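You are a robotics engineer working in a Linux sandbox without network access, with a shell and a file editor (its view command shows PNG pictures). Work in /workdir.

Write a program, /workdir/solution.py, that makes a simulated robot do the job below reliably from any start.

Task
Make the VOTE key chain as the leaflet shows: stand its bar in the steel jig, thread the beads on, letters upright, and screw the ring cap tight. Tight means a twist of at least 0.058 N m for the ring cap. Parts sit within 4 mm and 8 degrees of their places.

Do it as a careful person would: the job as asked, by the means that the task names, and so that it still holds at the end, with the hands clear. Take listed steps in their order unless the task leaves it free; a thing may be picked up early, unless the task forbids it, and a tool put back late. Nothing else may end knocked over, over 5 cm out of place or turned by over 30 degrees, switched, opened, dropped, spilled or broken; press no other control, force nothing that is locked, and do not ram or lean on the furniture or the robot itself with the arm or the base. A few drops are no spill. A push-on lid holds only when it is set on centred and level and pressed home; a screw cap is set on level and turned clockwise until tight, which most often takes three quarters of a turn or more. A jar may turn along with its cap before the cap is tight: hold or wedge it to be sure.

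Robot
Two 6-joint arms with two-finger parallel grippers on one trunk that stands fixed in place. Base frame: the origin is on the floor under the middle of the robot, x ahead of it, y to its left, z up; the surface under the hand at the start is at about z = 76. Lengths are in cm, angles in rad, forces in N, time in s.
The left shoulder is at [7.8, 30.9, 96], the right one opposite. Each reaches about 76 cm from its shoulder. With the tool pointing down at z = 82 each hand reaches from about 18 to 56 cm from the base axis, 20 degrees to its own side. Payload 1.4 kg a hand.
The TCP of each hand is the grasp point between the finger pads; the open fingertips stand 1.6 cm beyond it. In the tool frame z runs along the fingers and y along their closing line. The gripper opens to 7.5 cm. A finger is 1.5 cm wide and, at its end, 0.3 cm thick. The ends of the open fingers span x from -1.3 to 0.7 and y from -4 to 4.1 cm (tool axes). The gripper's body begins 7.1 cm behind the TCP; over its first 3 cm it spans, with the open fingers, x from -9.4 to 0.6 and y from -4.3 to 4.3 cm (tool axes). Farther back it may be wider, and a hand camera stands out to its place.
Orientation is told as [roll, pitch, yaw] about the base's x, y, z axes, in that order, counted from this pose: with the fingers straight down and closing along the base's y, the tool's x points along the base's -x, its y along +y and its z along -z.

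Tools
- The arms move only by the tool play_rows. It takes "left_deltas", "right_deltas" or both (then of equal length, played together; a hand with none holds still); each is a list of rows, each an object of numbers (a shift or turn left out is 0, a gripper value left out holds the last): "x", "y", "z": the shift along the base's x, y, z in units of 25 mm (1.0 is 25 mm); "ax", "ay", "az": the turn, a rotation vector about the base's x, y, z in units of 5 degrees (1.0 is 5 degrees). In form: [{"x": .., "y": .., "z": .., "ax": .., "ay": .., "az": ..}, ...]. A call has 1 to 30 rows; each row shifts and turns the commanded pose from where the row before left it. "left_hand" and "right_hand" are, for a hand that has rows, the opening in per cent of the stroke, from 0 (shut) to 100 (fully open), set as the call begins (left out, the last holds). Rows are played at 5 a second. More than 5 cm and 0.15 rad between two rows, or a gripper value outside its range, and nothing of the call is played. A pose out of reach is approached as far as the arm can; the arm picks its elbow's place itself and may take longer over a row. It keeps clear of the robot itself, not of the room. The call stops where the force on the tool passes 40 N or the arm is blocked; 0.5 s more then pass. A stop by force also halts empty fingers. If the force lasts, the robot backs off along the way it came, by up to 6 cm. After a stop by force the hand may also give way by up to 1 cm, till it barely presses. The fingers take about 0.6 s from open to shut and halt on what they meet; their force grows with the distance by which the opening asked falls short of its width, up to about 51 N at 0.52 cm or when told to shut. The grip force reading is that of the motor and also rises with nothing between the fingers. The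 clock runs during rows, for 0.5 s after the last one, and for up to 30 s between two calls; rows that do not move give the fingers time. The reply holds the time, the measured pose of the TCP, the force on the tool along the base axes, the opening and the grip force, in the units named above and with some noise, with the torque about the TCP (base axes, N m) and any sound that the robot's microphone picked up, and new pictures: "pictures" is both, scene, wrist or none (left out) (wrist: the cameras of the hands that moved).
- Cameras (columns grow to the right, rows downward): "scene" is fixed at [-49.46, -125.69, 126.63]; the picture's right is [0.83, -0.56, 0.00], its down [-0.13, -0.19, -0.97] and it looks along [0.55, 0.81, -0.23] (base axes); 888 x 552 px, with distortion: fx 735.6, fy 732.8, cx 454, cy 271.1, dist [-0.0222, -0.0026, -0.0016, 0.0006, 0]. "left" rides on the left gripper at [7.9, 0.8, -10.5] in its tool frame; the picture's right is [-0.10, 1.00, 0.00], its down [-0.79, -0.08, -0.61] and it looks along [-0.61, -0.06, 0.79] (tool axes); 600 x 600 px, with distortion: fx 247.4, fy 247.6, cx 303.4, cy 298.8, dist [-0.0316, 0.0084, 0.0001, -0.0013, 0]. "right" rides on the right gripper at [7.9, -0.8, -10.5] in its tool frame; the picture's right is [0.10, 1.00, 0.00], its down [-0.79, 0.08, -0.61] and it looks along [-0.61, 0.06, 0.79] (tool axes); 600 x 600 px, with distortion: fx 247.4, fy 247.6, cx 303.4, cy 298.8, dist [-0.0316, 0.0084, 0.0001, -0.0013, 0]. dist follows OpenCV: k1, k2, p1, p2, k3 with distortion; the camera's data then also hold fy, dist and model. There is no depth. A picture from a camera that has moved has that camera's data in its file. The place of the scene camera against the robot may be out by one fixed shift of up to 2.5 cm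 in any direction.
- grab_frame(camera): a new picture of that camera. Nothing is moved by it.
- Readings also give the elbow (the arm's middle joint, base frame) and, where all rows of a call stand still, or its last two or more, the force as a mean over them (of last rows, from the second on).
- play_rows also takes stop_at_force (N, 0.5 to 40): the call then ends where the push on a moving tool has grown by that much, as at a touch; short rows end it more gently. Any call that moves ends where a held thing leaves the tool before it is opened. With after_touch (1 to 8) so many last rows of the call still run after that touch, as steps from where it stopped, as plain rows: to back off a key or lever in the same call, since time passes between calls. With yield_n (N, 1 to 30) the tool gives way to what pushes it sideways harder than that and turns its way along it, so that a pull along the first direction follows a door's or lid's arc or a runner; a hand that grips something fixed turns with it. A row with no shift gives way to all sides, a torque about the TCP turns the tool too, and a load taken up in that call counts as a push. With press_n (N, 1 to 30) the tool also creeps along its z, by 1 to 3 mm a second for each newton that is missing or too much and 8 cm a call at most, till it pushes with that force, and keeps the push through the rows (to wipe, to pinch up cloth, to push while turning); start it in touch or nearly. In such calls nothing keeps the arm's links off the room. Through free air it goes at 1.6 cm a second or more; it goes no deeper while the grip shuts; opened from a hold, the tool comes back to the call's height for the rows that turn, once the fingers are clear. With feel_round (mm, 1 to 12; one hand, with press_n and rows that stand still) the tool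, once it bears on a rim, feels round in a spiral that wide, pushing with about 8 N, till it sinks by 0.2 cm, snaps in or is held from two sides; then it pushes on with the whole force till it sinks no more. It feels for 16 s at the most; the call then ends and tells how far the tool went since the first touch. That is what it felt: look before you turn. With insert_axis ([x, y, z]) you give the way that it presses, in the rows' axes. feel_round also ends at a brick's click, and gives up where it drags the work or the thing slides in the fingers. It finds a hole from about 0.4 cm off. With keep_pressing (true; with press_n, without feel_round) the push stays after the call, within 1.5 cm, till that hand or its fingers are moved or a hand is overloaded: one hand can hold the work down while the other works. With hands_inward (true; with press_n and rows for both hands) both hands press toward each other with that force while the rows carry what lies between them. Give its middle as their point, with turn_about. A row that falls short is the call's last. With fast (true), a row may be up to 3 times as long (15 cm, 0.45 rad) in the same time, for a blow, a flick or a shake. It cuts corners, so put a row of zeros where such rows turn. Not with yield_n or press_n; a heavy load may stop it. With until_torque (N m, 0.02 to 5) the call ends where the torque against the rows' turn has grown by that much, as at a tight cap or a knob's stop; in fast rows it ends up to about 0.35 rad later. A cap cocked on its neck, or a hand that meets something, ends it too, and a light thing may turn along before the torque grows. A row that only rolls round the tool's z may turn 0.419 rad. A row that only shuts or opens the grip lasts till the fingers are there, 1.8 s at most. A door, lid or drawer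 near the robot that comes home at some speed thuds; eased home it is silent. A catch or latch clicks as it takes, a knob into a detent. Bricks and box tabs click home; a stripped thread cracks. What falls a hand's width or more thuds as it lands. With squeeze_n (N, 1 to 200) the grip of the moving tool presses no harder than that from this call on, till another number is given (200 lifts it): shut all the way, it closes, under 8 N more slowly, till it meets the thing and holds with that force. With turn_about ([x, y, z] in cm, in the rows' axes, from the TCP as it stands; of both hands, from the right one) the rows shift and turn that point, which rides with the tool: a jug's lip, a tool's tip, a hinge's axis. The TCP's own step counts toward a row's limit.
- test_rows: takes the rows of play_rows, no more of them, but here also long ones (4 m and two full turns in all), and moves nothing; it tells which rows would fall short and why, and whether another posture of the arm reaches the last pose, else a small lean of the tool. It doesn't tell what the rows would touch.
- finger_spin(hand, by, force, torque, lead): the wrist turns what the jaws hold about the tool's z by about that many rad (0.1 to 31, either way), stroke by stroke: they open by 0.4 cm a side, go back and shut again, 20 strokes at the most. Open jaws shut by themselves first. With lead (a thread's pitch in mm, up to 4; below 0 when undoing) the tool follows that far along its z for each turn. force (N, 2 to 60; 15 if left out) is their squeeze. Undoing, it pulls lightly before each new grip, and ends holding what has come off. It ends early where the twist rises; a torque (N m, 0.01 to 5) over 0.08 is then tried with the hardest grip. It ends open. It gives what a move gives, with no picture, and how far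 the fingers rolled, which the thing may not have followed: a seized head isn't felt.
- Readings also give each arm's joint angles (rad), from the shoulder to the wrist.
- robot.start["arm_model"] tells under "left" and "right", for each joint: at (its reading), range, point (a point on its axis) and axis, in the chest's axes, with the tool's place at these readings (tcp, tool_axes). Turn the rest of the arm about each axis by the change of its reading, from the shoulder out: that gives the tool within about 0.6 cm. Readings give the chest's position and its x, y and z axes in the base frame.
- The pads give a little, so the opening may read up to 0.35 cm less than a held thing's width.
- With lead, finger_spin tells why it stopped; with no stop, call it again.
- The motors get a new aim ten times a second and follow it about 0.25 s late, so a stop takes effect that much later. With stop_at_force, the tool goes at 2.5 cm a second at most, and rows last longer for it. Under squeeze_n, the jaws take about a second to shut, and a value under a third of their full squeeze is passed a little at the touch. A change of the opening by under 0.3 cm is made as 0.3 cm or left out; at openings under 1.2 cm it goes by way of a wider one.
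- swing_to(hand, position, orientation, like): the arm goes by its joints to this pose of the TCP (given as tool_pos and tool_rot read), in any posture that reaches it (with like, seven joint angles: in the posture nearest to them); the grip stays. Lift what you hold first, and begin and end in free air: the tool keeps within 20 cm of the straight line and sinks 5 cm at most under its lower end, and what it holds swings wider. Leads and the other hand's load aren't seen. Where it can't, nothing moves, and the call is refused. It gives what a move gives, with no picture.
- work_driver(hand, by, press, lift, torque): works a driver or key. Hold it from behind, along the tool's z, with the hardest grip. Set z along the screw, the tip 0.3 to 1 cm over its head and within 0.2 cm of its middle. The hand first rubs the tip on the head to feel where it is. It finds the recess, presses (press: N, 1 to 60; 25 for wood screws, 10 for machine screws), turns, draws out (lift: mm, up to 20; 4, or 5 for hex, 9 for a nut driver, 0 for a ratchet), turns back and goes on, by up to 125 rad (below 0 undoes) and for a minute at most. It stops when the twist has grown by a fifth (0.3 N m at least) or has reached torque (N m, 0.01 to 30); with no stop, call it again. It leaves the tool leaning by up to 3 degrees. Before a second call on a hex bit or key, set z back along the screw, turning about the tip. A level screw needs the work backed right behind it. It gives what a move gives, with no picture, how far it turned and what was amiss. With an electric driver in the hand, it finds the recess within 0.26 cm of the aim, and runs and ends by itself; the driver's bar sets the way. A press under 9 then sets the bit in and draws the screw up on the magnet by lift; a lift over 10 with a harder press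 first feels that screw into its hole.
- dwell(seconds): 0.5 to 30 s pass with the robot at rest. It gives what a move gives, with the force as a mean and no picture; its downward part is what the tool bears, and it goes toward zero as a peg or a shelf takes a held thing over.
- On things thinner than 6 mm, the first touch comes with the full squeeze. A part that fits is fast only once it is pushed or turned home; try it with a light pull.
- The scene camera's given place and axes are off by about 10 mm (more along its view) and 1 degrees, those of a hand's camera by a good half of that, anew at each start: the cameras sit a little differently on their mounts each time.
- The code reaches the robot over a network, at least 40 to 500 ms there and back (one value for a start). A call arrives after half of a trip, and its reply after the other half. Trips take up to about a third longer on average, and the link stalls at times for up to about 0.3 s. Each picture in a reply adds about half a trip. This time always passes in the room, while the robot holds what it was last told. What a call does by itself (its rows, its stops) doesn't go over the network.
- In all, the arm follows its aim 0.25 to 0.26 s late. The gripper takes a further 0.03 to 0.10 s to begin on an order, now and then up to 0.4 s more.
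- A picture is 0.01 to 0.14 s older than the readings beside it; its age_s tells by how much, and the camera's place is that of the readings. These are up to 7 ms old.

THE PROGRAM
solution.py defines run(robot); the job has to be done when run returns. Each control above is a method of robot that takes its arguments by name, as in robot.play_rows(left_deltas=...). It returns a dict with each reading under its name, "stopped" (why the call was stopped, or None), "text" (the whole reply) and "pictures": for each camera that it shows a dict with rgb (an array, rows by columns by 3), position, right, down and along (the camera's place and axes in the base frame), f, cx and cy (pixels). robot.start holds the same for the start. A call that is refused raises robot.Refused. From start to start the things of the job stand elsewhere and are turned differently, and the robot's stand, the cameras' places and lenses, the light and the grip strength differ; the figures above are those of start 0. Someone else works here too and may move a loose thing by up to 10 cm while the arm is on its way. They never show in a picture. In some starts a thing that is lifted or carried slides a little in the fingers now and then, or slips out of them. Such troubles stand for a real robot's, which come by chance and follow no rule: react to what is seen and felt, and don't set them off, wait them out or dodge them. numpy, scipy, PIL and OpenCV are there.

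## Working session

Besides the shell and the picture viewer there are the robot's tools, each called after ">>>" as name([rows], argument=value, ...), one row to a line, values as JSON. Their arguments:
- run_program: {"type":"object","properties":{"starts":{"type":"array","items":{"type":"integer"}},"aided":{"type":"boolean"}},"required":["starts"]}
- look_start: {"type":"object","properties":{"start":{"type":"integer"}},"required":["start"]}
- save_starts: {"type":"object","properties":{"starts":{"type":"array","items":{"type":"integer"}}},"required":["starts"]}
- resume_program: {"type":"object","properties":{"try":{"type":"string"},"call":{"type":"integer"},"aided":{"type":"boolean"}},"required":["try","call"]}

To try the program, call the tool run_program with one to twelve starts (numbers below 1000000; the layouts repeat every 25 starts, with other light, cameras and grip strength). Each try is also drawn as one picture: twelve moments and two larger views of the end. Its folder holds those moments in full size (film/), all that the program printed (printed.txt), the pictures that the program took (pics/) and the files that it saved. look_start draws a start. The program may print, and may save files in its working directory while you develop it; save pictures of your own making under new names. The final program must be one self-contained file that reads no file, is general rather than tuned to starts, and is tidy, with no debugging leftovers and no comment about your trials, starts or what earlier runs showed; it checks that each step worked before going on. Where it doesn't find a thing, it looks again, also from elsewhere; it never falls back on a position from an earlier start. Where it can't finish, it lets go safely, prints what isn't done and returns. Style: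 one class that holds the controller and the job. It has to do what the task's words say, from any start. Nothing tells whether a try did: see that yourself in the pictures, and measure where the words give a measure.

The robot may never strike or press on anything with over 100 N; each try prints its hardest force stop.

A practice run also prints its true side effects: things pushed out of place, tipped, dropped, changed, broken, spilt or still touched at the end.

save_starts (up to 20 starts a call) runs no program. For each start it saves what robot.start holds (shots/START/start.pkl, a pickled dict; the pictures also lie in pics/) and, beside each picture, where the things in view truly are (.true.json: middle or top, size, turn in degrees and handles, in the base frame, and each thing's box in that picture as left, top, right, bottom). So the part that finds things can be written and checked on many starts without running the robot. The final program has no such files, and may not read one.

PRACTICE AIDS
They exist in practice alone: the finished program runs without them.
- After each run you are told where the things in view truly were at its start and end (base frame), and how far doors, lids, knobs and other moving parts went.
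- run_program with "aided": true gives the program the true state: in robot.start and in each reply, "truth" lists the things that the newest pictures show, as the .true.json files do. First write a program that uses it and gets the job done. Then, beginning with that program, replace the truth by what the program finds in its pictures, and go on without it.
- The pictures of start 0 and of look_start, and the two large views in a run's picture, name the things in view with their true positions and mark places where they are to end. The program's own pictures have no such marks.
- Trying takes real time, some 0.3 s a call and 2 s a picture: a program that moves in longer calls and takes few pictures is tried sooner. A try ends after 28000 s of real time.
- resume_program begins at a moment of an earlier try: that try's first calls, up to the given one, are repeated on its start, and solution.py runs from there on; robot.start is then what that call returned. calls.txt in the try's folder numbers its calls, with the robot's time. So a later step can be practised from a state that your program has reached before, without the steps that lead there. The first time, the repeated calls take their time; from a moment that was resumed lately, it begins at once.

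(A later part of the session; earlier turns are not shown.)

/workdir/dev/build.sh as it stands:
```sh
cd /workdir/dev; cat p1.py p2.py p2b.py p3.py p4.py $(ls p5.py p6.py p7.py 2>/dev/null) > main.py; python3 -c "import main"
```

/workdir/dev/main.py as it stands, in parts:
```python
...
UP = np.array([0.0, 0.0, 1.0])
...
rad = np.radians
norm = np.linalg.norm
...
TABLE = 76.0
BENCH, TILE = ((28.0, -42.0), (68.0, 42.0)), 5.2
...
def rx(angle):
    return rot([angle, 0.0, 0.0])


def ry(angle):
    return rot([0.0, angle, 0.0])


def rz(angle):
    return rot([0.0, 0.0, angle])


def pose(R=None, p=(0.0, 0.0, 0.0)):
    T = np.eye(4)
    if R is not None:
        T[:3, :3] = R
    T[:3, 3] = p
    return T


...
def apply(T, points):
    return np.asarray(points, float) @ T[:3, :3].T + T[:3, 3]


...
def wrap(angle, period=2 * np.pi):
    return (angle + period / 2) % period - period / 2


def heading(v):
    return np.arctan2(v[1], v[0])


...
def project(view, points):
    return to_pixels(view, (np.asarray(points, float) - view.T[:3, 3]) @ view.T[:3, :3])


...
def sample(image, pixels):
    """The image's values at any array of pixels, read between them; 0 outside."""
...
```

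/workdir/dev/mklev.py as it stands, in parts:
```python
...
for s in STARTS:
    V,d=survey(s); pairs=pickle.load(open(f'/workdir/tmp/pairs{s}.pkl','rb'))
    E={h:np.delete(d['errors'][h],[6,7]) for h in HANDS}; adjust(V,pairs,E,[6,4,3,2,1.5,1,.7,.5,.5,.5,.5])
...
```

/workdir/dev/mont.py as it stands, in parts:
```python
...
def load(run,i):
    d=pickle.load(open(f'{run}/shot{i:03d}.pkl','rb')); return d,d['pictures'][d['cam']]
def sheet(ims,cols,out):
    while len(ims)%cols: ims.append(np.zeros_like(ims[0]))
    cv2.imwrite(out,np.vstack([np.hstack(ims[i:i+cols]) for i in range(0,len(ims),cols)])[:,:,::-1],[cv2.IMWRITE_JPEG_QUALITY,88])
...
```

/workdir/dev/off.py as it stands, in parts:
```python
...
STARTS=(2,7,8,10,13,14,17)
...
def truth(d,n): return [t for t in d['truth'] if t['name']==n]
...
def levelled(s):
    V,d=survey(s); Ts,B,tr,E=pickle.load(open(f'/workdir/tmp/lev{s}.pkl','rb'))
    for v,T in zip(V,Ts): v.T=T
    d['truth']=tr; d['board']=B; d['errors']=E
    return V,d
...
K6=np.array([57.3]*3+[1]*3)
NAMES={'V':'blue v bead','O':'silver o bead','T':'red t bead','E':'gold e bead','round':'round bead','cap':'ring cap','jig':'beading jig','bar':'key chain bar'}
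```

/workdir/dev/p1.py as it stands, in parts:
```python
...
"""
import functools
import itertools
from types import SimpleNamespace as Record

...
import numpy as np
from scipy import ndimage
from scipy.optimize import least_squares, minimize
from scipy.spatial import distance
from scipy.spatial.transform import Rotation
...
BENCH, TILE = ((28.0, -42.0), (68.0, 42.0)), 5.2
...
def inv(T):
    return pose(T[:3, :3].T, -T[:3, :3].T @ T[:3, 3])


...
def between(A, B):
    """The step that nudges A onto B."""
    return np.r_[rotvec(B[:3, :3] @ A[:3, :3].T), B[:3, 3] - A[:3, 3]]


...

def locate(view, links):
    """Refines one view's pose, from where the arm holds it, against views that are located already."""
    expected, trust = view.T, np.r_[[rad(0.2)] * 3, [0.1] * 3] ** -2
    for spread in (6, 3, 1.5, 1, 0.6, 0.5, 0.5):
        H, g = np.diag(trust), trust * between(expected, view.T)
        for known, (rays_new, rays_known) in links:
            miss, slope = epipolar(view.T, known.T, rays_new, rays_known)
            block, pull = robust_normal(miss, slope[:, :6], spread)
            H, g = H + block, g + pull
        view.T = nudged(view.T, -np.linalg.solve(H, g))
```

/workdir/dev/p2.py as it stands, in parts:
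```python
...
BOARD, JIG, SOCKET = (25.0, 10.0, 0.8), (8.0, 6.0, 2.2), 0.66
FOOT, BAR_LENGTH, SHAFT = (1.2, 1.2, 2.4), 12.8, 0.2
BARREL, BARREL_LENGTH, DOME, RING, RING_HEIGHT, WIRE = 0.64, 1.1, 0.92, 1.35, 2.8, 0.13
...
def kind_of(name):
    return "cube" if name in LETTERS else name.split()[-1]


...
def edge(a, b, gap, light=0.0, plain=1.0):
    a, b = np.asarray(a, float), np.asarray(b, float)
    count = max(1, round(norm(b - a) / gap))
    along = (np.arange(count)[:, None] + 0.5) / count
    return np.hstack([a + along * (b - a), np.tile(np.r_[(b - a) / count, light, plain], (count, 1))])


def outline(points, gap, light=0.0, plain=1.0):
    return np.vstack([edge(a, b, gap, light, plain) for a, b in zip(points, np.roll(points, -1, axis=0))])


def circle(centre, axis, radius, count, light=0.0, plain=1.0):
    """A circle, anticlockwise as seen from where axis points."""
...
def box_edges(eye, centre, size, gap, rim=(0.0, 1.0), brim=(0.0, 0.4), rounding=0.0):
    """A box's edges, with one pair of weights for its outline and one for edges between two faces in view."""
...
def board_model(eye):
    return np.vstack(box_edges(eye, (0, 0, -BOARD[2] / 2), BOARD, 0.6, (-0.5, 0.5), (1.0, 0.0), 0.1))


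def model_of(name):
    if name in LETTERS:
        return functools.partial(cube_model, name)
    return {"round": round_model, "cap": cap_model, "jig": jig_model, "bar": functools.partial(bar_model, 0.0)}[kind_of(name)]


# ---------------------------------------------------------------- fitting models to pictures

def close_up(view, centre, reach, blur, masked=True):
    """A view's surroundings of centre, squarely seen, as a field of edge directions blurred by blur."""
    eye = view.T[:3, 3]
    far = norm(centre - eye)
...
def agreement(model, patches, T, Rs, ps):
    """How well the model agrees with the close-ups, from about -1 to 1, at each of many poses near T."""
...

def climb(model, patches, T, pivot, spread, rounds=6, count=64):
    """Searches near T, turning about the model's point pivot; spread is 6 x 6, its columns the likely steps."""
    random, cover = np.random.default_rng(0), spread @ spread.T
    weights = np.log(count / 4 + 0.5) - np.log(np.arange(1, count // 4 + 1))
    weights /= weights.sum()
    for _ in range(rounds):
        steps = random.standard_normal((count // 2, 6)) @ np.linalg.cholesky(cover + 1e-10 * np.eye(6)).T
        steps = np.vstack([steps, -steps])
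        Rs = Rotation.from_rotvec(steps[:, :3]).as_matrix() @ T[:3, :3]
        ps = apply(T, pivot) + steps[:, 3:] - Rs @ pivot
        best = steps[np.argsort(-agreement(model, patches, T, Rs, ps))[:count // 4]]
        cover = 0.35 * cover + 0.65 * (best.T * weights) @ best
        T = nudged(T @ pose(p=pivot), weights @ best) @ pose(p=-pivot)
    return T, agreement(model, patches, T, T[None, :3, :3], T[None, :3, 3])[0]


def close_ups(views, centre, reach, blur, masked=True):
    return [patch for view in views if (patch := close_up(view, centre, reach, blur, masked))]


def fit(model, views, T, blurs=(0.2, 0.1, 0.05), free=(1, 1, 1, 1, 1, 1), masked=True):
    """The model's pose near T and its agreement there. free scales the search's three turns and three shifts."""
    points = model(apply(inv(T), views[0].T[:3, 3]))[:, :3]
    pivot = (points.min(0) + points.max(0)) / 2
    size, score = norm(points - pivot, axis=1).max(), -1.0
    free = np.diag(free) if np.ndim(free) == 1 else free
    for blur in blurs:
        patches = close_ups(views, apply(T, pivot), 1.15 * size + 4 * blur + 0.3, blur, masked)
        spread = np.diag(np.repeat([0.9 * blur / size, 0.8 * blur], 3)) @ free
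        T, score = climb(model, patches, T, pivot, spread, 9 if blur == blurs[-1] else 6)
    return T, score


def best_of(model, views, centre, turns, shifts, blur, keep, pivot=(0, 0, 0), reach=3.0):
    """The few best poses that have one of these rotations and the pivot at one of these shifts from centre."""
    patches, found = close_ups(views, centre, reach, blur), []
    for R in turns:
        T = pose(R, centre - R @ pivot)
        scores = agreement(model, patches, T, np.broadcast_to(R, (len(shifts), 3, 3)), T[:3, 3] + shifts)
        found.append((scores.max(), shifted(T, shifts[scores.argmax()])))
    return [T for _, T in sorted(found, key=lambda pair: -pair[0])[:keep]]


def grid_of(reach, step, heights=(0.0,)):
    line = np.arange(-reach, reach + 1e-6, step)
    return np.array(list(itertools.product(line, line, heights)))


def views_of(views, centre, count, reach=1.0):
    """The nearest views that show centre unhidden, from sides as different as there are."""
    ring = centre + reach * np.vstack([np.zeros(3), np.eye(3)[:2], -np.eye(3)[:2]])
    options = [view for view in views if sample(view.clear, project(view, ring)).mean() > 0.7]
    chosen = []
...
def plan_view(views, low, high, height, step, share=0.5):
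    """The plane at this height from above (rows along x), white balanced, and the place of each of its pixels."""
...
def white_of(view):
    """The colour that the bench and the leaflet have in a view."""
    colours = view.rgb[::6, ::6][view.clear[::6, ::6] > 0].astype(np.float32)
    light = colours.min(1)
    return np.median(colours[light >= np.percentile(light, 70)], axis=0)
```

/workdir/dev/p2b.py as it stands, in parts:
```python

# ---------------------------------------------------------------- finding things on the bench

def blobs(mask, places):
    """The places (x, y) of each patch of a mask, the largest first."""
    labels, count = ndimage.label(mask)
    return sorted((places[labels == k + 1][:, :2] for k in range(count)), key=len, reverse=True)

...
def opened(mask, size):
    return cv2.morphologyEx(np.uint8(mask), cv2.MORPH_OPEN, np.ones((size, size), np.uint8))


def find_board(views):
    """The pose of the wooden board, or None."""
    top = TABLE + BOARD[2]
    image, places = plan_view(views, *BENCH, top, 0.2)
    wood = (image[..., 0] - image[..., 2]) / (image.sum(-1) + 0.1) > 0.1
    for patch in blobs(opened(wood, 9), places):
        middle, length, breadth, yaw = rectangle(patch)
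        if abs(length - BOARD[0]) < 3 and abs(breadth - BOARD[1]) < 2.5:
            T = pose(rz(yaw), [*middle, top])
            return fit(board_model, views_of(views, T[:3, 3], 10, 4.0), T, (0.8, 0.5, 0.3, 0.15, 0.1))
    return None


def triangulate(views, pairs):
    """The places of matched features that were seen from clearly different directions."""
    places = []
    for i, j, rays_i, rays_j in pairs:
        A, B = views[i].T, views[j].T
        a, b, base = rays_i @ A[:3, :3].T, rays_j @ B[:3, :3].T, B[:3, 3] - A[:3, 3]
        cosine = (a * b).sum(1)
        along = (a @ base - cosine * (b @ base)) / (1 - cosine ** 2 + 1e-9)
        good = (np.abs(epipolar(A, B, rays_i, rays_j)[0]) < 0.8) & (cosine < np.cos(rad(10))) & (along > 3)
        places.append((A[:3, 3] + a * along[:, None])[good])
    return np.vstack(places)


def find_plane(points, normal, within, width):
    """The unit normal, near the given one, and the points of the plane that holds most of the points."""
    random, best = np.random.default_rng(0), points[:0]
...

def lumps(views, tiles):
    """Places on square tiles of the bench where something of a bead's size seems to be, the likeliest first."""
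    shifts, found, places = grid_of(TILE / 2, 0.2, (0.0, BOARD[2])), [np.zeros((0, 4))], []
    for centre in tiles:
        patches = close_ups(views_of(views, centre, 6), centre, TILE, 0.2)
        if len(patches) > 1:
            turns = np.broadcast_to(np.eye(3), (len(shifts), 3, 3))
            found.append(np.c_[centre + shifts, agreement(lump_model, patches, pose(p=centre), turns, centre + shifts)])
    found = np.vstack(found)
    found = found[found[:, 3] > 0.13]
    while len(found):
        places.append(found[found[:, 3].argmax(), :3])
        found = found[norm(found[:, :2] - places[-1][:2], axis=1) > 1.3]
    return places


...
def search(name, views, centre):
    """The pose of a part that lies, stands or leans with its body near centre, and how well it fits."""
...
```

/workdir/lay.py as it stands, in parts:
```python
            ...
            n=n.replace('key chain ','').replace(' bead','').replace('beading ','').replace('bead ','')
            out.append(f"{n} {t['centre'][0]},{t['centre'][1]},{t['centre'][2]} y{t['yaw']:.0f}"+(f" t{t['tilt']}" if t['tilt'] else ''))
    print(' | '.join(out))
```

View /workdir/tmp/a.jpg

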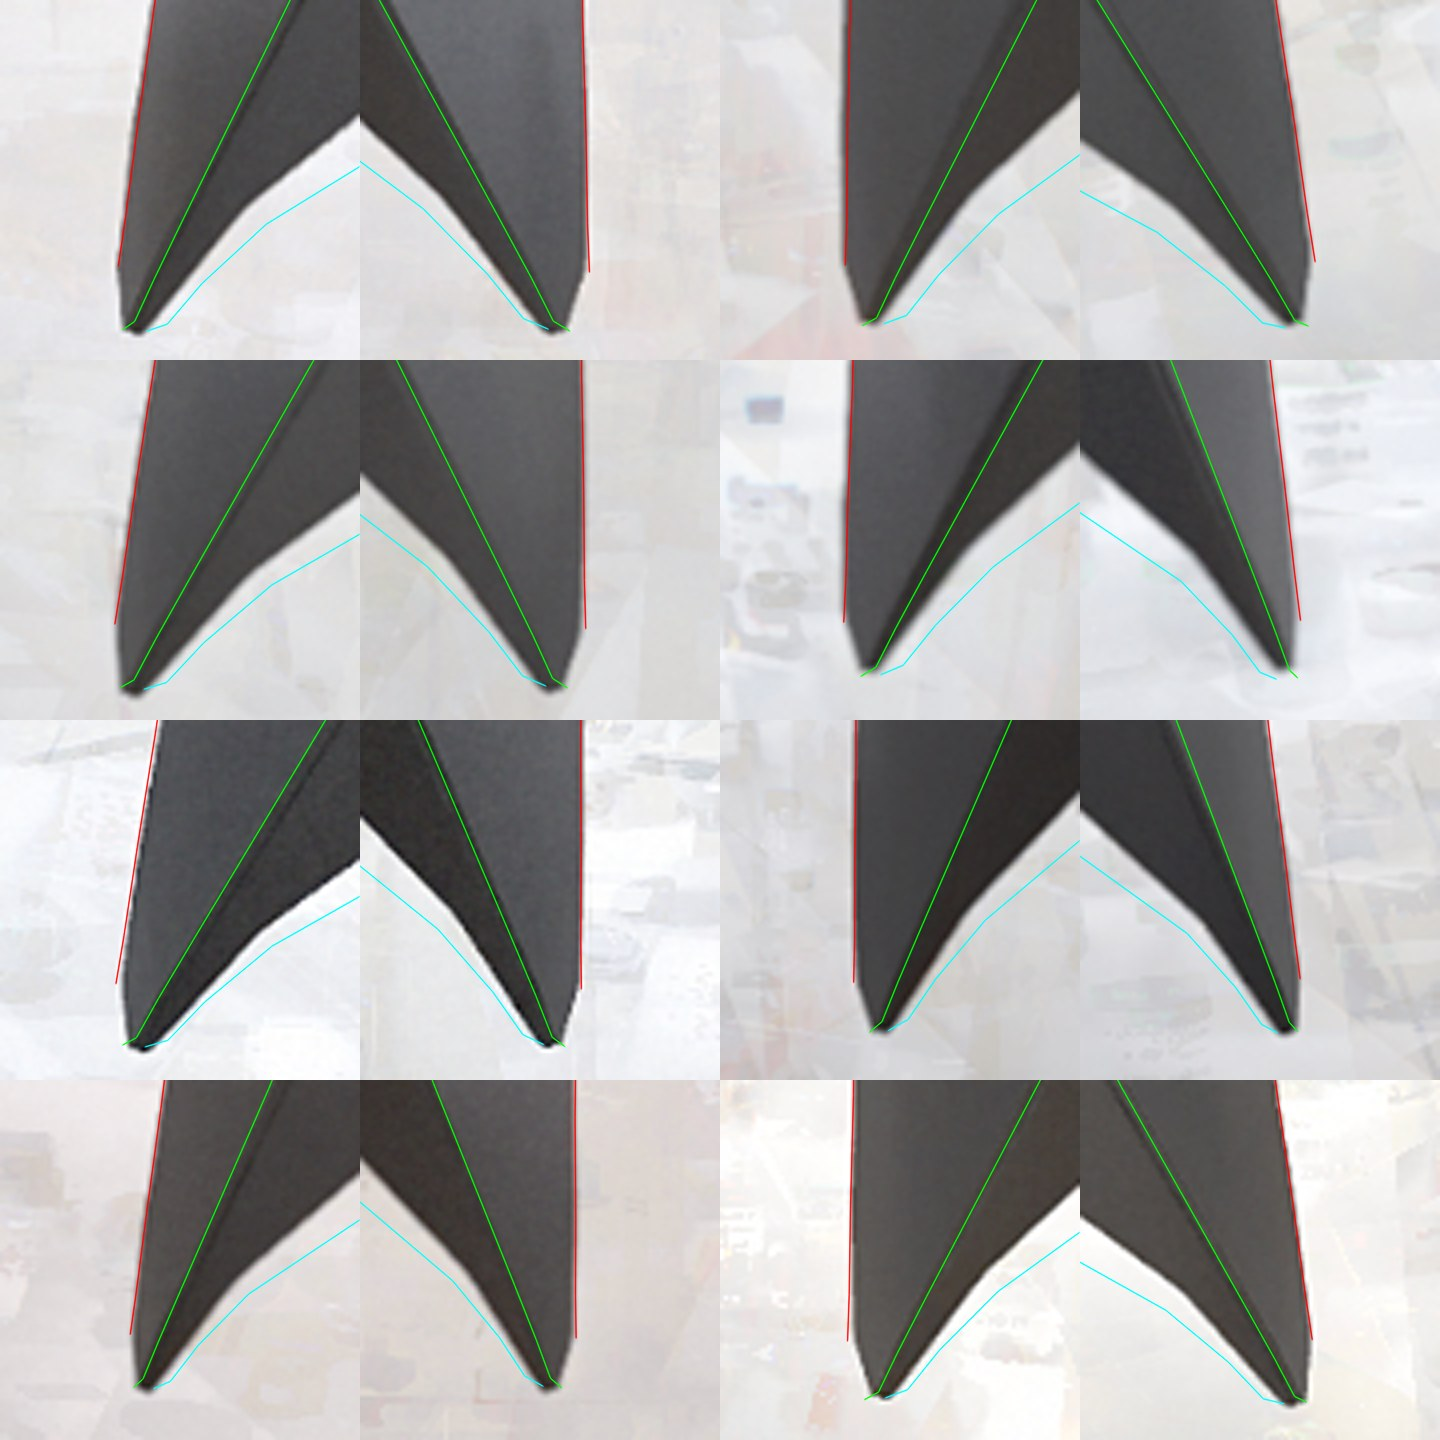

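```bash
cd /workdir
cat > tmp/t1.py <<'E'
import sys; sys.path.insert(0,'/workdir/dev')
from off import *
ims=[]
for s in (10,13):
    V,d=levelled(s); t=truth(d,'key chain leaflet')[0]
    L=pose(rz(rad(t['yaw']+90))@ry(rad(18)),t['centre']-[7.0,0,14.5])
    ys=np.arange(24,-24,-1/15); zs=np.arange(33,-2,-1/15)
    P=apply(L,np.stack(np.broadcast_arrays(0.,ys[None,:],zs[:,None]),-1)); A=0;M=1e-9
    for v in V[:14]:
        px=project(v,P).astype(np.float32); m=cv2.remap(v.clear,px,None,0)/norm(P-v.T[:3,3],axis=-1)**4*1e6
        A=A+cv2.remap(v.rgb,px,None,1)/white_of(v)*m[...,None]; M=M+m[...,None]
    im=np.uint8(np.clip(A/M*220,0,255)); im[::75,::5]=(0,255,0) ; im[::5,45::75]=(0,255,0); im[495,::3]=(255,0,0); im[::3,360]=(255,0,0); ims.append(im)
sheet(ims,2,'/workdir/tmp/a.jpg')
E
python3 tmp/t1.py
```

```text
(no output)
```

View /workdir/tmp/a.jpg

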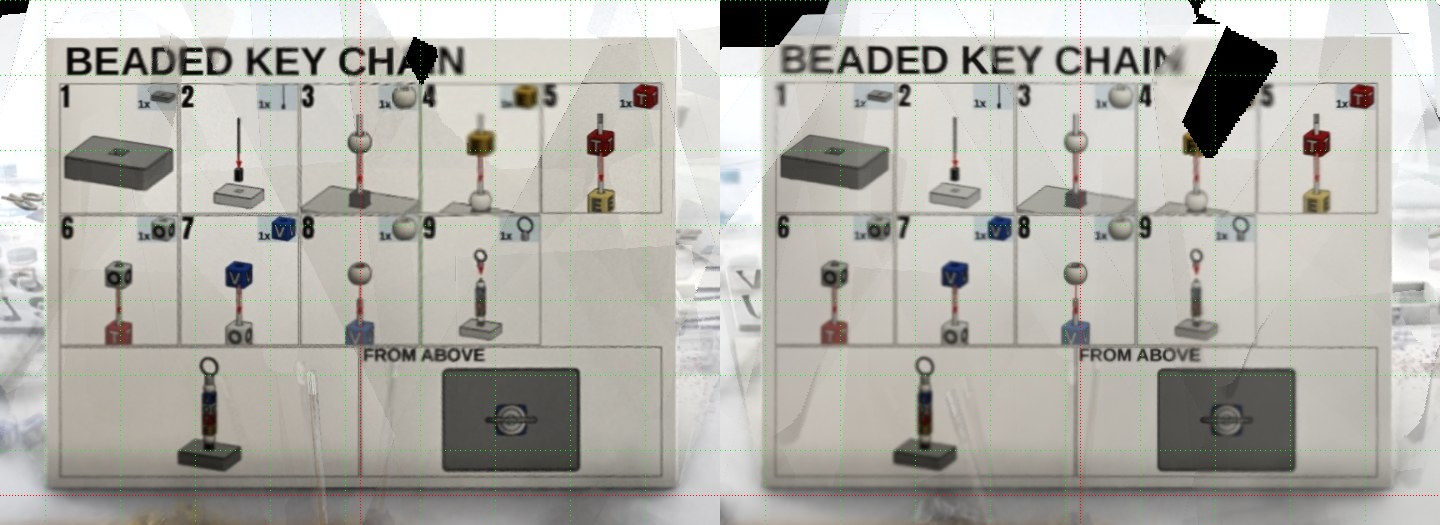

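```bash
cd /workdir; python3 - <<'E'
s=open('dev/p2.py').read()
s=s.replace('''def model_of(name):''','''def leaflet_model(eye):
    """The sheet and its dark picture, in a frame on its foot with x toward its back."""
    half, height = LEAFLET[0] / 2, LEAFLET[1]
    sheet = [(0, half, 0.4), (0, -half, 0.4), (0, -half, height), (0, half, height)]
    picture = [(0, -5.45, 1.7), (0, -14.55, 1.7), (0, -14.55, 8.4), (0, -5.45, 8.4)]
    return np.vstack([outline(sheet, 1.5, 0.0, 0.3), outline(picture, 0.6, -1.0, 0.0)])


def model_of(name):''')
s=s.replace("FOOT, BAR_LENGTH, SHAFT =","LEAFLET, LEAFLET_LEAN, BLOCK, BLOCK_AT = (42.0, 30.4), rad(18), (3.3, 3.3, 1.2), (-9.8, -2.6, 0.0)\nFOOT, BAR_LENGTH, SHAFT =")
open('dev/p2.py','w').write(s)
s=open('dev/p2b.py').read()
a=s.index("def lumps")
s=s[:a]+'''def find_leaflet(views, points, board):
    """The pose of the leaflet that stands behind the board, or None."""
    behind = points - board[:3, 3]
    behind = points[(behind[:, 0] > 0) & (behind[:, 0] < 30) & (behind[:, 2] > 1) & (behind[:, 2] < 32)]
    normal, sheet = find_plane(behind, ry(LEAFLET_LEAN)[:, 0], 0.4, 0.25) if len(behind) > 20 else (None, None)
    if normal is None:
        return None
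    R = rz(heading(normal)) @ ry(LEAFLET_LEAN)
    foot = sheet.mean(0) - R[:, 2] * (sheet[:, 2].mean() - TABLE) / R[2, 2]
    middle = np.array([0.0, 0.0, 10.0])
    seen = views_of(views, foot + R @ middle, 8, 4.0)
    shifts = np.outer(np.arange(-16, 16, 0.3), R[:, 1])
    T = best_of(leaflet_model, seen, foot + R @ middle, [R], shifts, 0.5, 1, middle, 38.0)[0]
    return fit(leaflet_model, seen, T, (0.4, 0.2), (0, 0, 1, 1, 1, 0))[0]


def sweep(model, views, tiles, turns, heights, blur, size):
    """Poses on square tiles of the bench where a thing of this size seems to be, the likeliest first."""
    shifts, found = grid_of(TILE / 2, blur, heights), []
    for centre in tiles:
        patches = close_ups(views_of(views, centre, 6), centre, 0.8 * TILE + size, blur)
        for R in turns if len(patches) > 1 else ():
            scores = agreement(model, patches, pose(R, centre), np.broadcast_to(R, (len(shifts), 3, 3)), centre + shifts)
            found += [(scores[k], pose(R, centre + shifts[k])) for k in np.argsort(-scores)[:150] if scores[k] > 0.1]
    poses = []
    for _, T in sorted(found, key=lambda pair: -pair[0]):
        if all(np.hypot(*(T[:2, 3] - other[:2, 3])) > 1.3 * size for other in poses):
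            poses.append(T)
    return poses


def best_fit(model, views, options, **how):
    return max((fit(model, views, T, **how) for T in options), key=lambda found: found[1], default=(None, -1.0))


def find_jig(views, tiles, empty=True):
    model, turns = functools.partial(jig_model, empty=empty), [rz(a) for a in rad(np.arange(0, 180, 15))]
    options = sweep(model, views, tiles, turns, (TABLE + JIG[2] - tiles[0][2],), 0.5, 5.0)[:3]
    fits = [fit(model, views_of(views, T[:3, 3], 7, 2.0), T, (0.4, 0.2, 0.1, 0.06), SLIDING) for T in options]
    return max(fits, key=lambda found: found[1], default=(None, -1.0))


def colour_at(views, centre):
    """The white-balanced colour of a bead's body at centre."""
    colours = []
    for view in views:
        spots = [circle(centre, view.T[:3, 3] - centre, radius, 16)[:, :3] for radius in (0.4, 0.65)]
        colours.append(sample(view.rgb, project(view, np.vstack(spots))) / white_of(view))
    return np.vstack(colours)


def kinds_for(colours):
    """The kinds of part that may show these colours."""
    red, green, blue = (colours / (colours.sum(1, keepdims=True) + 0.05)).T
    if np.mean((red > 0.5) & (green < 0.26)) > 0.25:
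        return ["T"]
    if np.mean(blue > 0.43) > 0.25:
        return ["V"]
    if np.mean(colours.max(1) < 0.22) > 0.45:
        return ["bar", "O", "E"]
    return ["E"] if np.mean(blue < 0.16) > 0.4 else ["round", "O", "cap", "E"]


def search(name, views, centre):
    """The pose of a part that lies, stands or leans with its body near centre, and how well it fits."""
    model, kind = model_of(name), kind_of(name)
    near, close = grid_of(0.4, 0.2, (-0.4, 0.0, 0.4)), grid_of(0.1, 0.1, (-0.1, 0.0, 0.1))
    if kind == "cube":
        leans = [np.eye(3)] + [rz(a) @ rx(rad(25)) @ rz(-a) for a in rad(np.arange(0, 360, 60))]
        turns = [lean @ rz(a) for lean in leans for a in rad(np.arange(0, 90, 15))]
        blanks = [fit(blank_model, views, T, (0.15,))[0] for T in best_of(blank_model, views, centre, turns, near, 0.2, 3)]
        options = [T for blank in blanks
                   for T in best_of(model, views, blank[:3, 3], blank[:3, :3] @ CUBE_SIDES, close, 0.12, 2)]
        return best_fit(model, views, options)
    if kind == "round":
        turns = [np.eye(3)] + [rz(a) @ rx(rad(tilt)) for tilt, step in ((25, 60), (50, 30), (78, 18))
                               for a in rad(np.arange(0, 360, step))]
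        options = best_of(model, views, centre, turns, grid_of(0.5, 0.1), 0.12, 4)
        return best_fit(model, views, options, blurs=(0.12, 0.06), free=(2, 2, 1, 1, 1, 0.4))
    if kind == "cap":
        turns = [rz(a) @ rx(rad(tilt)) @ rz(rad(roll)) for a in rad(np.arange(0, 360, 15))
                 for tilt, roll in ((0, 0), (80, 0), (98, 0), (113, 0), (95, -25), (95, 25))]
        options = [T for body in (0.7, RING_HEIGHT)
                   for T in best_of(model, views, centre, turns[body > 1::1], near * 1.5, 0.22, 3, body * UP, 5.0)]
        return best_fit(model, views, options)
    turns = [rz(a) for a in rad(np.arange(0, 90, 15))] + [rz(a) @ rx(np.pi / 2 + 0.04) for a in rad(np.arange(0, 360, 6))]
    model = functools.partial(bar_model, BLOCK[2])
    options = [T for body in (1.0, 1.8) for T in best_of(model, views, centre, turns, near, 0.25, 2, body * UP, 13.0)]
    return best_fit(model, views, options)
'''
s=s.replace("turns[body > 1::1]","turns")
s=s.replace("# ---------------------------------------------------------------- finding things on the bench\n","""# ---------------------------------------------------------------- finding things on the bench

SLIDING = (0, 0, 1, 1, 1, 0)
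CUBE_SIDES = np.array([np.eye(3), rx(np.pi)] + [rz(k * np.pi / 2) @ rx(np.pi / 2) for k in range(4)])

""")
open('dev/p2b.py','w').write(s)
E
bash dev/build.sh
cat > tmp/t1.py <<'E'
import sys; sys.path.insert(0,'/workdir/dev')
from off import *
for s in map(int,sys.argv[1:]):
    V,d=levelled(s); B=d['board']; b=B[:3,3]; pairs=[p for p in pickle.load(open(f'tmp/pairs{s}.pkl','rb')) if p[0]<14]
    t0=time.process_time(); L=find_leaflet(V[:14],triangulate(V,pairs),B); t=truth(d,'key chain leaflet')[0]
    print(s,'leaflet',L[:3,3]-t['centre'],round(np.degrees(heading(L[:3,0]))-t['yaw'],1),round(time.process_time()-t0,1))
    cs=[np.array([b[0]+x,b[1]+y,76.8]) for x in np.arange(-9,15,TILE) for y in np.arange(-33,22,TILE)]
    t0=time.process_time(); J,sc=find_jig(V[:14],cs); t=truth(d,'beading jig')[0]
    print('  jig',round(sc,2),J[:3,3]-t['centre'],round(wrap(np.degrees(heading(J[:3,0]))-t['yaw'],180),1),round(time.process_time()-t0,1))
    t0=time.process_time(); F=[T[:3,3] for T in sweep(lump_model,V,cs,[np.eye(3)],(0,.8),.2,1.0)]; print('  lumps',len(F),round(time.process_time()-t0,1))
    def who(p):
        for t in d['truth']:
            if norm(t['centre'][:2]-p[:2])<(2.1 if 'cap' in t['name'] else .7): return t['name'].replace('key chain ','')[:4]+f"{t['tilt']}"
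        return ''
    for p in F[:14]:
        W=views_of(V,p,6); w=who(p); o=f"  {w:8s} {(p-b).round(0)}"
        if w[:4]=='bead': continue
        t0=time.process_time()
        for n in kinds_for(colour_at(W,p)):
            T,sc=search(n,W,p); o+=f" {n}:{sc*100:.0f}/{np.degrees(np.arccos(T[2,2])):.0f}"
            if sc>.45: break
        if w or sc>.33: print(o,round(time.process_time()-t0,1))
E
python3 tmp/t1.py 2 7 10 13 > tmp/o1 & python3 tmp/t1.py 8 14 17 > tmp/o2; wait; cat tmp/o1 tmp/o2
```

```text
2 leaflet [ -6.87  -0.12 -14.5 ] 89.5 0.4
  jig 0.58 [ 0.1  -0.09  1.1 ] -1.7 5.1
  lumps 22 1.1
  roun0    [ 3. -6.  1.] round:67/2 0.4
  red 90   [-6.  8.  1.] T:43/89 1.2
  blue0    [-6.  3.  0.] V:48/2 1.2
  ring109  [ -3. -13.   1.] round:23/69 O:16/44 cap:49/108 3.6
  ring109  [ -0. -12.   1.] round:27/94 O:18/140 cap:46/109 3.5
  roun0    [  6. -10.   0.] round:58/1 0.4
  bar0     [  3. -10.   1.] bar:51/0 2.0
  silv0    [ 2. 10.  0.] round:20/72 O:37/174 cap:21/102 E:32/175 4.8
7 leaflet [ -6.95   0.13 -14.5 ] 89.6 0.4
  jig 0.44 [-0.02 -0.09  1.1 ] -0.4 5.1
  lumps 20 1.1
  roun0    [-3. -3.  1.] round:67/3 0.4
  roun0    [-6.  3.  0.] round:55/2 0.4
  blue26   [ 2. 13.  1.] V:56/26 1.2
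  red 90   [ 9. 11.  0.] T:48/90 1.2
  bar0     [  3. -10.   1.] bar:42/0 O:19/48 E:21/175 4.2
  gold0    [-4.  6.  0.] E:49/1 1.2
  ring0    [ -3. -10.   1.] round:26/50 O:11/163 cap:46/1 3.4
           [ 8. 10.  1.] T:50/90 1.2
10 leaflet [ -6.95   0.01 -14.5 ] 89.6 0.4
  jig 0.58 [-0.02 -0.04  1.1 ] -0.6 5.1
  lumps 17 1.1
  roun0    [-3. -0.  1.] round:68/0 0.4
  roun0    [-2. -4.  1.] round:62/1 0.4
  red 90   [-7.  3.  1.] T:63/89 1.2
  blue0    [13. 15.  0.] V:54/2 1.2
  bar0     [  3. -10.   1.] bar:48/0 1.8
  ring89   [ -1. -13.   0.] round:22/40 O:10/72 cap:42/87 E:10/18 4.6
  silv0    [ 0. 14.  1.] round:29/52 O:50/179 1.6
  gold0    [4. 0. 1.] E:44/1 1.3
  ring89   [ -3. -13.   0.] round:30/98 O:14/127 cap:42/87 E:13/50 4.6
13 leaflet [ -6.9    0.31 -14.5 ] 89.5 0.4
  jig 0.5 [-0.02 -0.04  1.1 ] 1.5 5.1
  lumps 19 1.1
  roun0    [1. 8. 1.] round:66/2 0.4
  roun0    [-5. 14.  0.] round:57/2 0.4
  ring81   [ 4. -4.  0.] round:27/39 O:21/141 cap:53/80 3.5
  gold0    [ -7. -13.   0.] E:50/1 1.2
  red 0    [-6.  5.  0.] T:60/1 1.2
  silv90   [ 6. 13.  1.] round:32/25 O:53/90 1.6
  blue0    [-3.  7.  1.] V:62/1 1.2
  ring81   [ 6. -2.  0.] round:30/50 O:16/32 cap:51/80 3.5
           [-6.  6.  0.] T:60/1 1.3
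8 leaflet [ -6.88   0.11 -14.5 ] 89.5 0.4
  jig 0.45 [-0.03 -0.16  1.1 ] -0.5 5.0
  lumps 15 1.1
  ring97   [1. 4. 0.] round:35/42 O:23/53 cap:55/97 3.5
  roun0    [-9. -3.  0.] round:57/2 0.4
  roun102  [-9.  7.  0.] round:45/75 O:20/15 cap:32/104 E:18/13 4.7
  blue28   [-6.  4.  1.] V:58/26 1.2
  red 0    [ 4. 14.  1.] T:50/3 1.3
  silv90   [8. 8. 1.] round:28/59 O:49/90 1.7
  ring97   [3. 6. 1.] round:28/60 O:18/44 cap:55/97 3.6
  gold0    [ 0. -5.  1.] E:48/1 1.2
  bar0     [  3. -10.   1.] bar:47/1 1.9
14 leaflet [ -7.06   0.13 -14.5 ] 89.2 0.4
  jig 0.53 [-0.24  0.07  1.1 ] 0.1 5.1
  lumps 19 1.1
  roun0    [  7. -10.   0.] round:65/2 0.4
  roun0    [ -5. -14.   0.] round:56/1 0.4
  ring114  [-7. -2.  0.] round:29/100 O:22/32 cap:52/115 3.4
  gold0    [ 7. -2.  0.] E:57/1 1.2
  blue0    [0. 1. 1.] V:65/1 1.2
  red 0    [-3. 12.  1.] T:63/0 1.2
  ring114  [-5. -3.  1.] round:34/64 O:15/66 cap:50/115 3.5
  bar0     [  3. -10.   1.] bar:48/0 1.9
  silv0    [ 3. 10.  0.] round:24/77 O:54/179 1.5
17 leaflet [ -6.93   0.13 -14.5 ] 90.0 0.3
  jig 0.46 [0.03 0.06 1.1 ] 0.5 4.8
  lumps 13 1.1
  roun180  [-8. -3.  0.] round:64/1 0.4
  roun0    [ 7. 10.  0.] round:52/1 0.4
  blue0    [-3.  6.  1.] V:62/0 1.2
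  ring98   [ -3. -12.   1.] round:30/76 O:13/74 cap:46/98 3.6
  ring98   [ -0. -12.   0.] round:28/25 O:15/114 cap:44/98 E:15/115 4.7
  silv0    [ 7. 15.  0.] round:33/16 O:43/3 cap:17/122 E:33/178 4.8
  red 0    [-3.  9.  1.] T:54/1 1.3
  bar0     [  3. -10.   1.] bar:48/1 1.9
  gold0    [ 3. -3.  1.] E:56/2 1.2
```

```bash
cd /workdir
python3 - <<'E'
s=open('dev/p2.py').read()
a=s.index("def climb"); b=s.index("def best_of")
s=s[:a]+'''def close_ups(views, centre, reach, blur, masked=True):
    return [patch for view in views if (patch := close_up(view, centre, reach, blur, masked))]


def fit(model, views, T, sway=LOOSE, axes=np.eye(3), blurs=(0.2, 0.1, 0.05), pivot=None, masked=True):
    """The model's pose near T and its agreement there.

    sway tells how far the pose may well be from T: turns about these axes through the pivot, and shifts along them.
    """
    points = model(apply(inv(T), views[0].T[:3, 3]))[:, :3]
    middle = (points.min(0) + points.max(0)) / 2
    pivot = middle if pivot is None else np.asarray(pivot, float)
    size, basis = norm(points - middle, axis=1).max(), np.kron(np.eye(2), axes) * sway
    random, mean, weights = np.random.default_rng(0), np.zeros(6), np.log(16.5 / np.arange(1, 17))
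    weights /= weights.sum()

    def poses(tries):
        steps = np.atleast_2d(tries) @ basis.T
        Rs = Rotation.from_rotvec(steps[:, :3]).as_matrix() @ T[:3, :3]
        return Rs, apply(T, pivot) + steps[:, 3:] - Rs @ pivot

    found, patches = T, []
    for blur in blurs:
        patches = close_ups(views, apply(found, middle), 1.15 * size + 4 * blur + 0.3, blur, masked)
        cover = np.diag(np.minimum(1.0, np.repeat([0.9 * blur / size, 0.8 * blur], 3) / (np.array(sway) + 1e-9)) ** 2)
        for _ in range(9 if blur == blurs[-1] else 6):
            steps = random.standard_normal((32, 6)) @ np.linalg.cholesky(cover + 1e-10 * np.eye(6)).T
            steps = np.vstack([steps, -steps])
            doubt = 0.012 * np.log1p(((mean + steps) ** 2).sum(1) / 3)
            best = steps[np.argsort(doubt - agreement(model, patches, found, *poses(mean + steps)))[:len(weights)]]
            mean, cover = mean + weights @ best, 0.35 * cover + 0.65 * (best.T * weights) @ best
            found = pose(*(part[0] for part in poses(mean)))
    return found, agreement(model, patches, found, *poses(mean))[0]


'''+s[b:]
s=s.replace('''# ---------------------------------------------------------------- fitting models to pictures
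''','''# ---------------------------------------------------------------- fitting models to pictures

LOOSE, SLIDING = (0.5, 0.5, 0.5, 0.8, 0.8, 0.8), (0.0, 0.0, 0.3, 0.8, 0.8, 0.0)

''')
s=s.replace('''    return np.vstack(box_edges(eye, (0, 0, -BOARD[2] / 2), BOARD, 0.6, (-0.5, 0.5), (1.0, 0.0), 0.1))
''','''    return np.vstack(box_edges(eye, (0, 0, -BOARD[2] / 2), BOARD, 0.6, (-0.5, 0.5), (1.0, 0.0), 0.1))


def block_model(eye):
    return np.vstack(box_edges(eye, BLOCK_AT + BLOCK[2] / 2 * UP, BLOCK, 0.4, brim=(0.0, 1.0), rounding=0.12))
''')
s=s.replace("(42.0, 30.4), rad(18), (3.3, 3.3, 1.2), (-9.8, -2.6, 0.0)","(42.0, 30.4), rad(18), (3.3, 3.3, 1.2), (-9.8, -2.6, 0.0)\nPEGS = [(x, y, 0.0) for x in (9.8, 3.4, -3.0) for y in (-2.6, 2.6)] + [(-9.8, 2.6, 0.0)]")
open('dev/p2.py','w').write(s)

s=open('dev/p2b.py').read()
s=s.replace("SLIDING = (0, 0, 1, 1, 1, 0)\n","")
s=s.replace('''            T = pose(rz(yaw), [*middle, top])
            return fit(board_model, views_of(views, T[:3, 3], 10, 4.0), T, (0.8, 0.5, 0.3, 0.15, 0.1))
    return None
''','''            T = pose(rz(yaw), [*middle, top])
            T = fit(board_model, views_of(views, T[:3, 3], 10, 4.0), T, blurs=(0.8, 0.5, 0.3, 0.15, 0.1))[0]
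            ends = [T, T @ pose(rz(np.pi))]
            blocks = [fit(block_model, views_of(views, apply(end, BLOCK_AT), 6), end, (0, 0, 0, 0.1, 0.1, 0.1))[1]
                      for end in ends]
            return ends[int(np.argmax(blocks))]
    return None


def find_table(views):
    """A frame on the table's front edge with x away from the robot, and rows (x, y, how far it is bare all round)."""
    image, places = plan_view(views, *BENCH, TABLE, 0.25)
    light, tint = image.mean(-1), (image[..., 0] - image[..., 2]) / (image.sum(-1) + 0.1)
    labels, _ = ndimage.label(opened((light > 0.6) & (np.abs(tint) < 0.06), 5))
    bare = labels == 1 + np.bincount(labels.ravel())[1:].argmax()
    front = places[bare.argmax(0), np.arange(bare.shape[1])][bare.any(0)]
    slope, start = stats.siegelslopes(front[:, 0], front[:, 1])
    room = 0.25 * ndimage.distance_transform_edt(np.pad(bare, 1))[1:-1, 1:-1]
    return pose(rz(-np.arctan(slope)), [start, 0.0, TABLE]), np.c_[places[::4, ::4, :2].reshape(-1, 2), room[::4, ::4].ravel()]
''')
s=s.replace("fit(leaflet_model, seen, T, (0.4, 0.2), (0, 0, 1, 1, 1, 0))[0]","fit(leaflet_model, seen, T, SLIDING, blurs=(0.4, 0.2))[0]")
s=s.replace("T, (0.4, 0.2, 0.1, 0.06), SLIDING) for T in options]","T, SLIDING, blurs=(0.4, 0.2, 0.1, 0.06)) for T in options]")
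s=s.replace("fit(blank_model, views, T, (0.15,))[0]","fit(blank_model, views, T, blurs=(0.15,))[0]")
s=s.replace("blurs=(0.12, 0.06), free=(2, 2, 1, 1, 1, 0.4))","sway=(0.5, 0.5, 0.5, 0.3, 0.3, 0.07), blurs=(0.12, 0.06))")
open('dev/p2b.py','w').write(s)

s=open('dev/p1.py').read()
s=s[:s.index("def locate")].rstrip()+"\n"
s=s.replace("from scipy import ndimage\nfrom scipy.optimize import least_squares, minimize\n","from scipy import ndimage, stats\n").replace("import functools\n","import functools\nimport heapq\n")
open('dev/p1.py','w').write(s)
E
bash dev/build.sh
cat > tmp/t1.py <<'E'
import sys; sys.path.insert(0,'/workdir/dev')
from off import *
ims=[]
for s in STARTS:
    V,d=levelled(s); B=find_board(V[:14]); F,R=find_table(V[:14])
    print(s,between(d['board'],B)*K6,F[:3,3]-B[:3,3],np.degrees(heading(F[:3,0])).round(1))
    ims.append(cv2.resize(np.uint8(np.clip(R[:,2].reshape(40,84)*40,0,255))[::-1,::-1,None].repeat(3,2),None,fx=3,fy=3))
sheet(ims,4,'/workdir/tmp/a.jpg')
E
python3 tmp/t1.py
```

```text
2 [-0.02  0.18 -0.01  0.05 -0.04 -0.05] [-10.08  -1.34  -0.75] 0.6
7 [ 0.01  0.09  0.01 -0.01 -0.01  0.01] [ -9.77 -10.82  -0.81] 0.0
8 [ 0.13 -0.17  0.04  0.01 -0.03 -0.01] [ -9.95 -11.05  -0.79] 0.0
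10 [-0.06 -0.16 -0.04  0.01 -0.02 -0.02] [ -9.92 -10.72  -0.78] 0.0
13 [ 0.15  0.04  0.06 -0.01 -0.03  0.02] [-10.52 -14.24  -0.82] -2.3
14 [-0.   -0.07 -0.01  0.01  0.02 -0.03] [ -8.6  -15.25  -0.77] -1.4
17 [ 0.36 -0.12  0.06  0.02 -0.04 -0.04] [-8.73 -4.12 -0.76] -0.6
```

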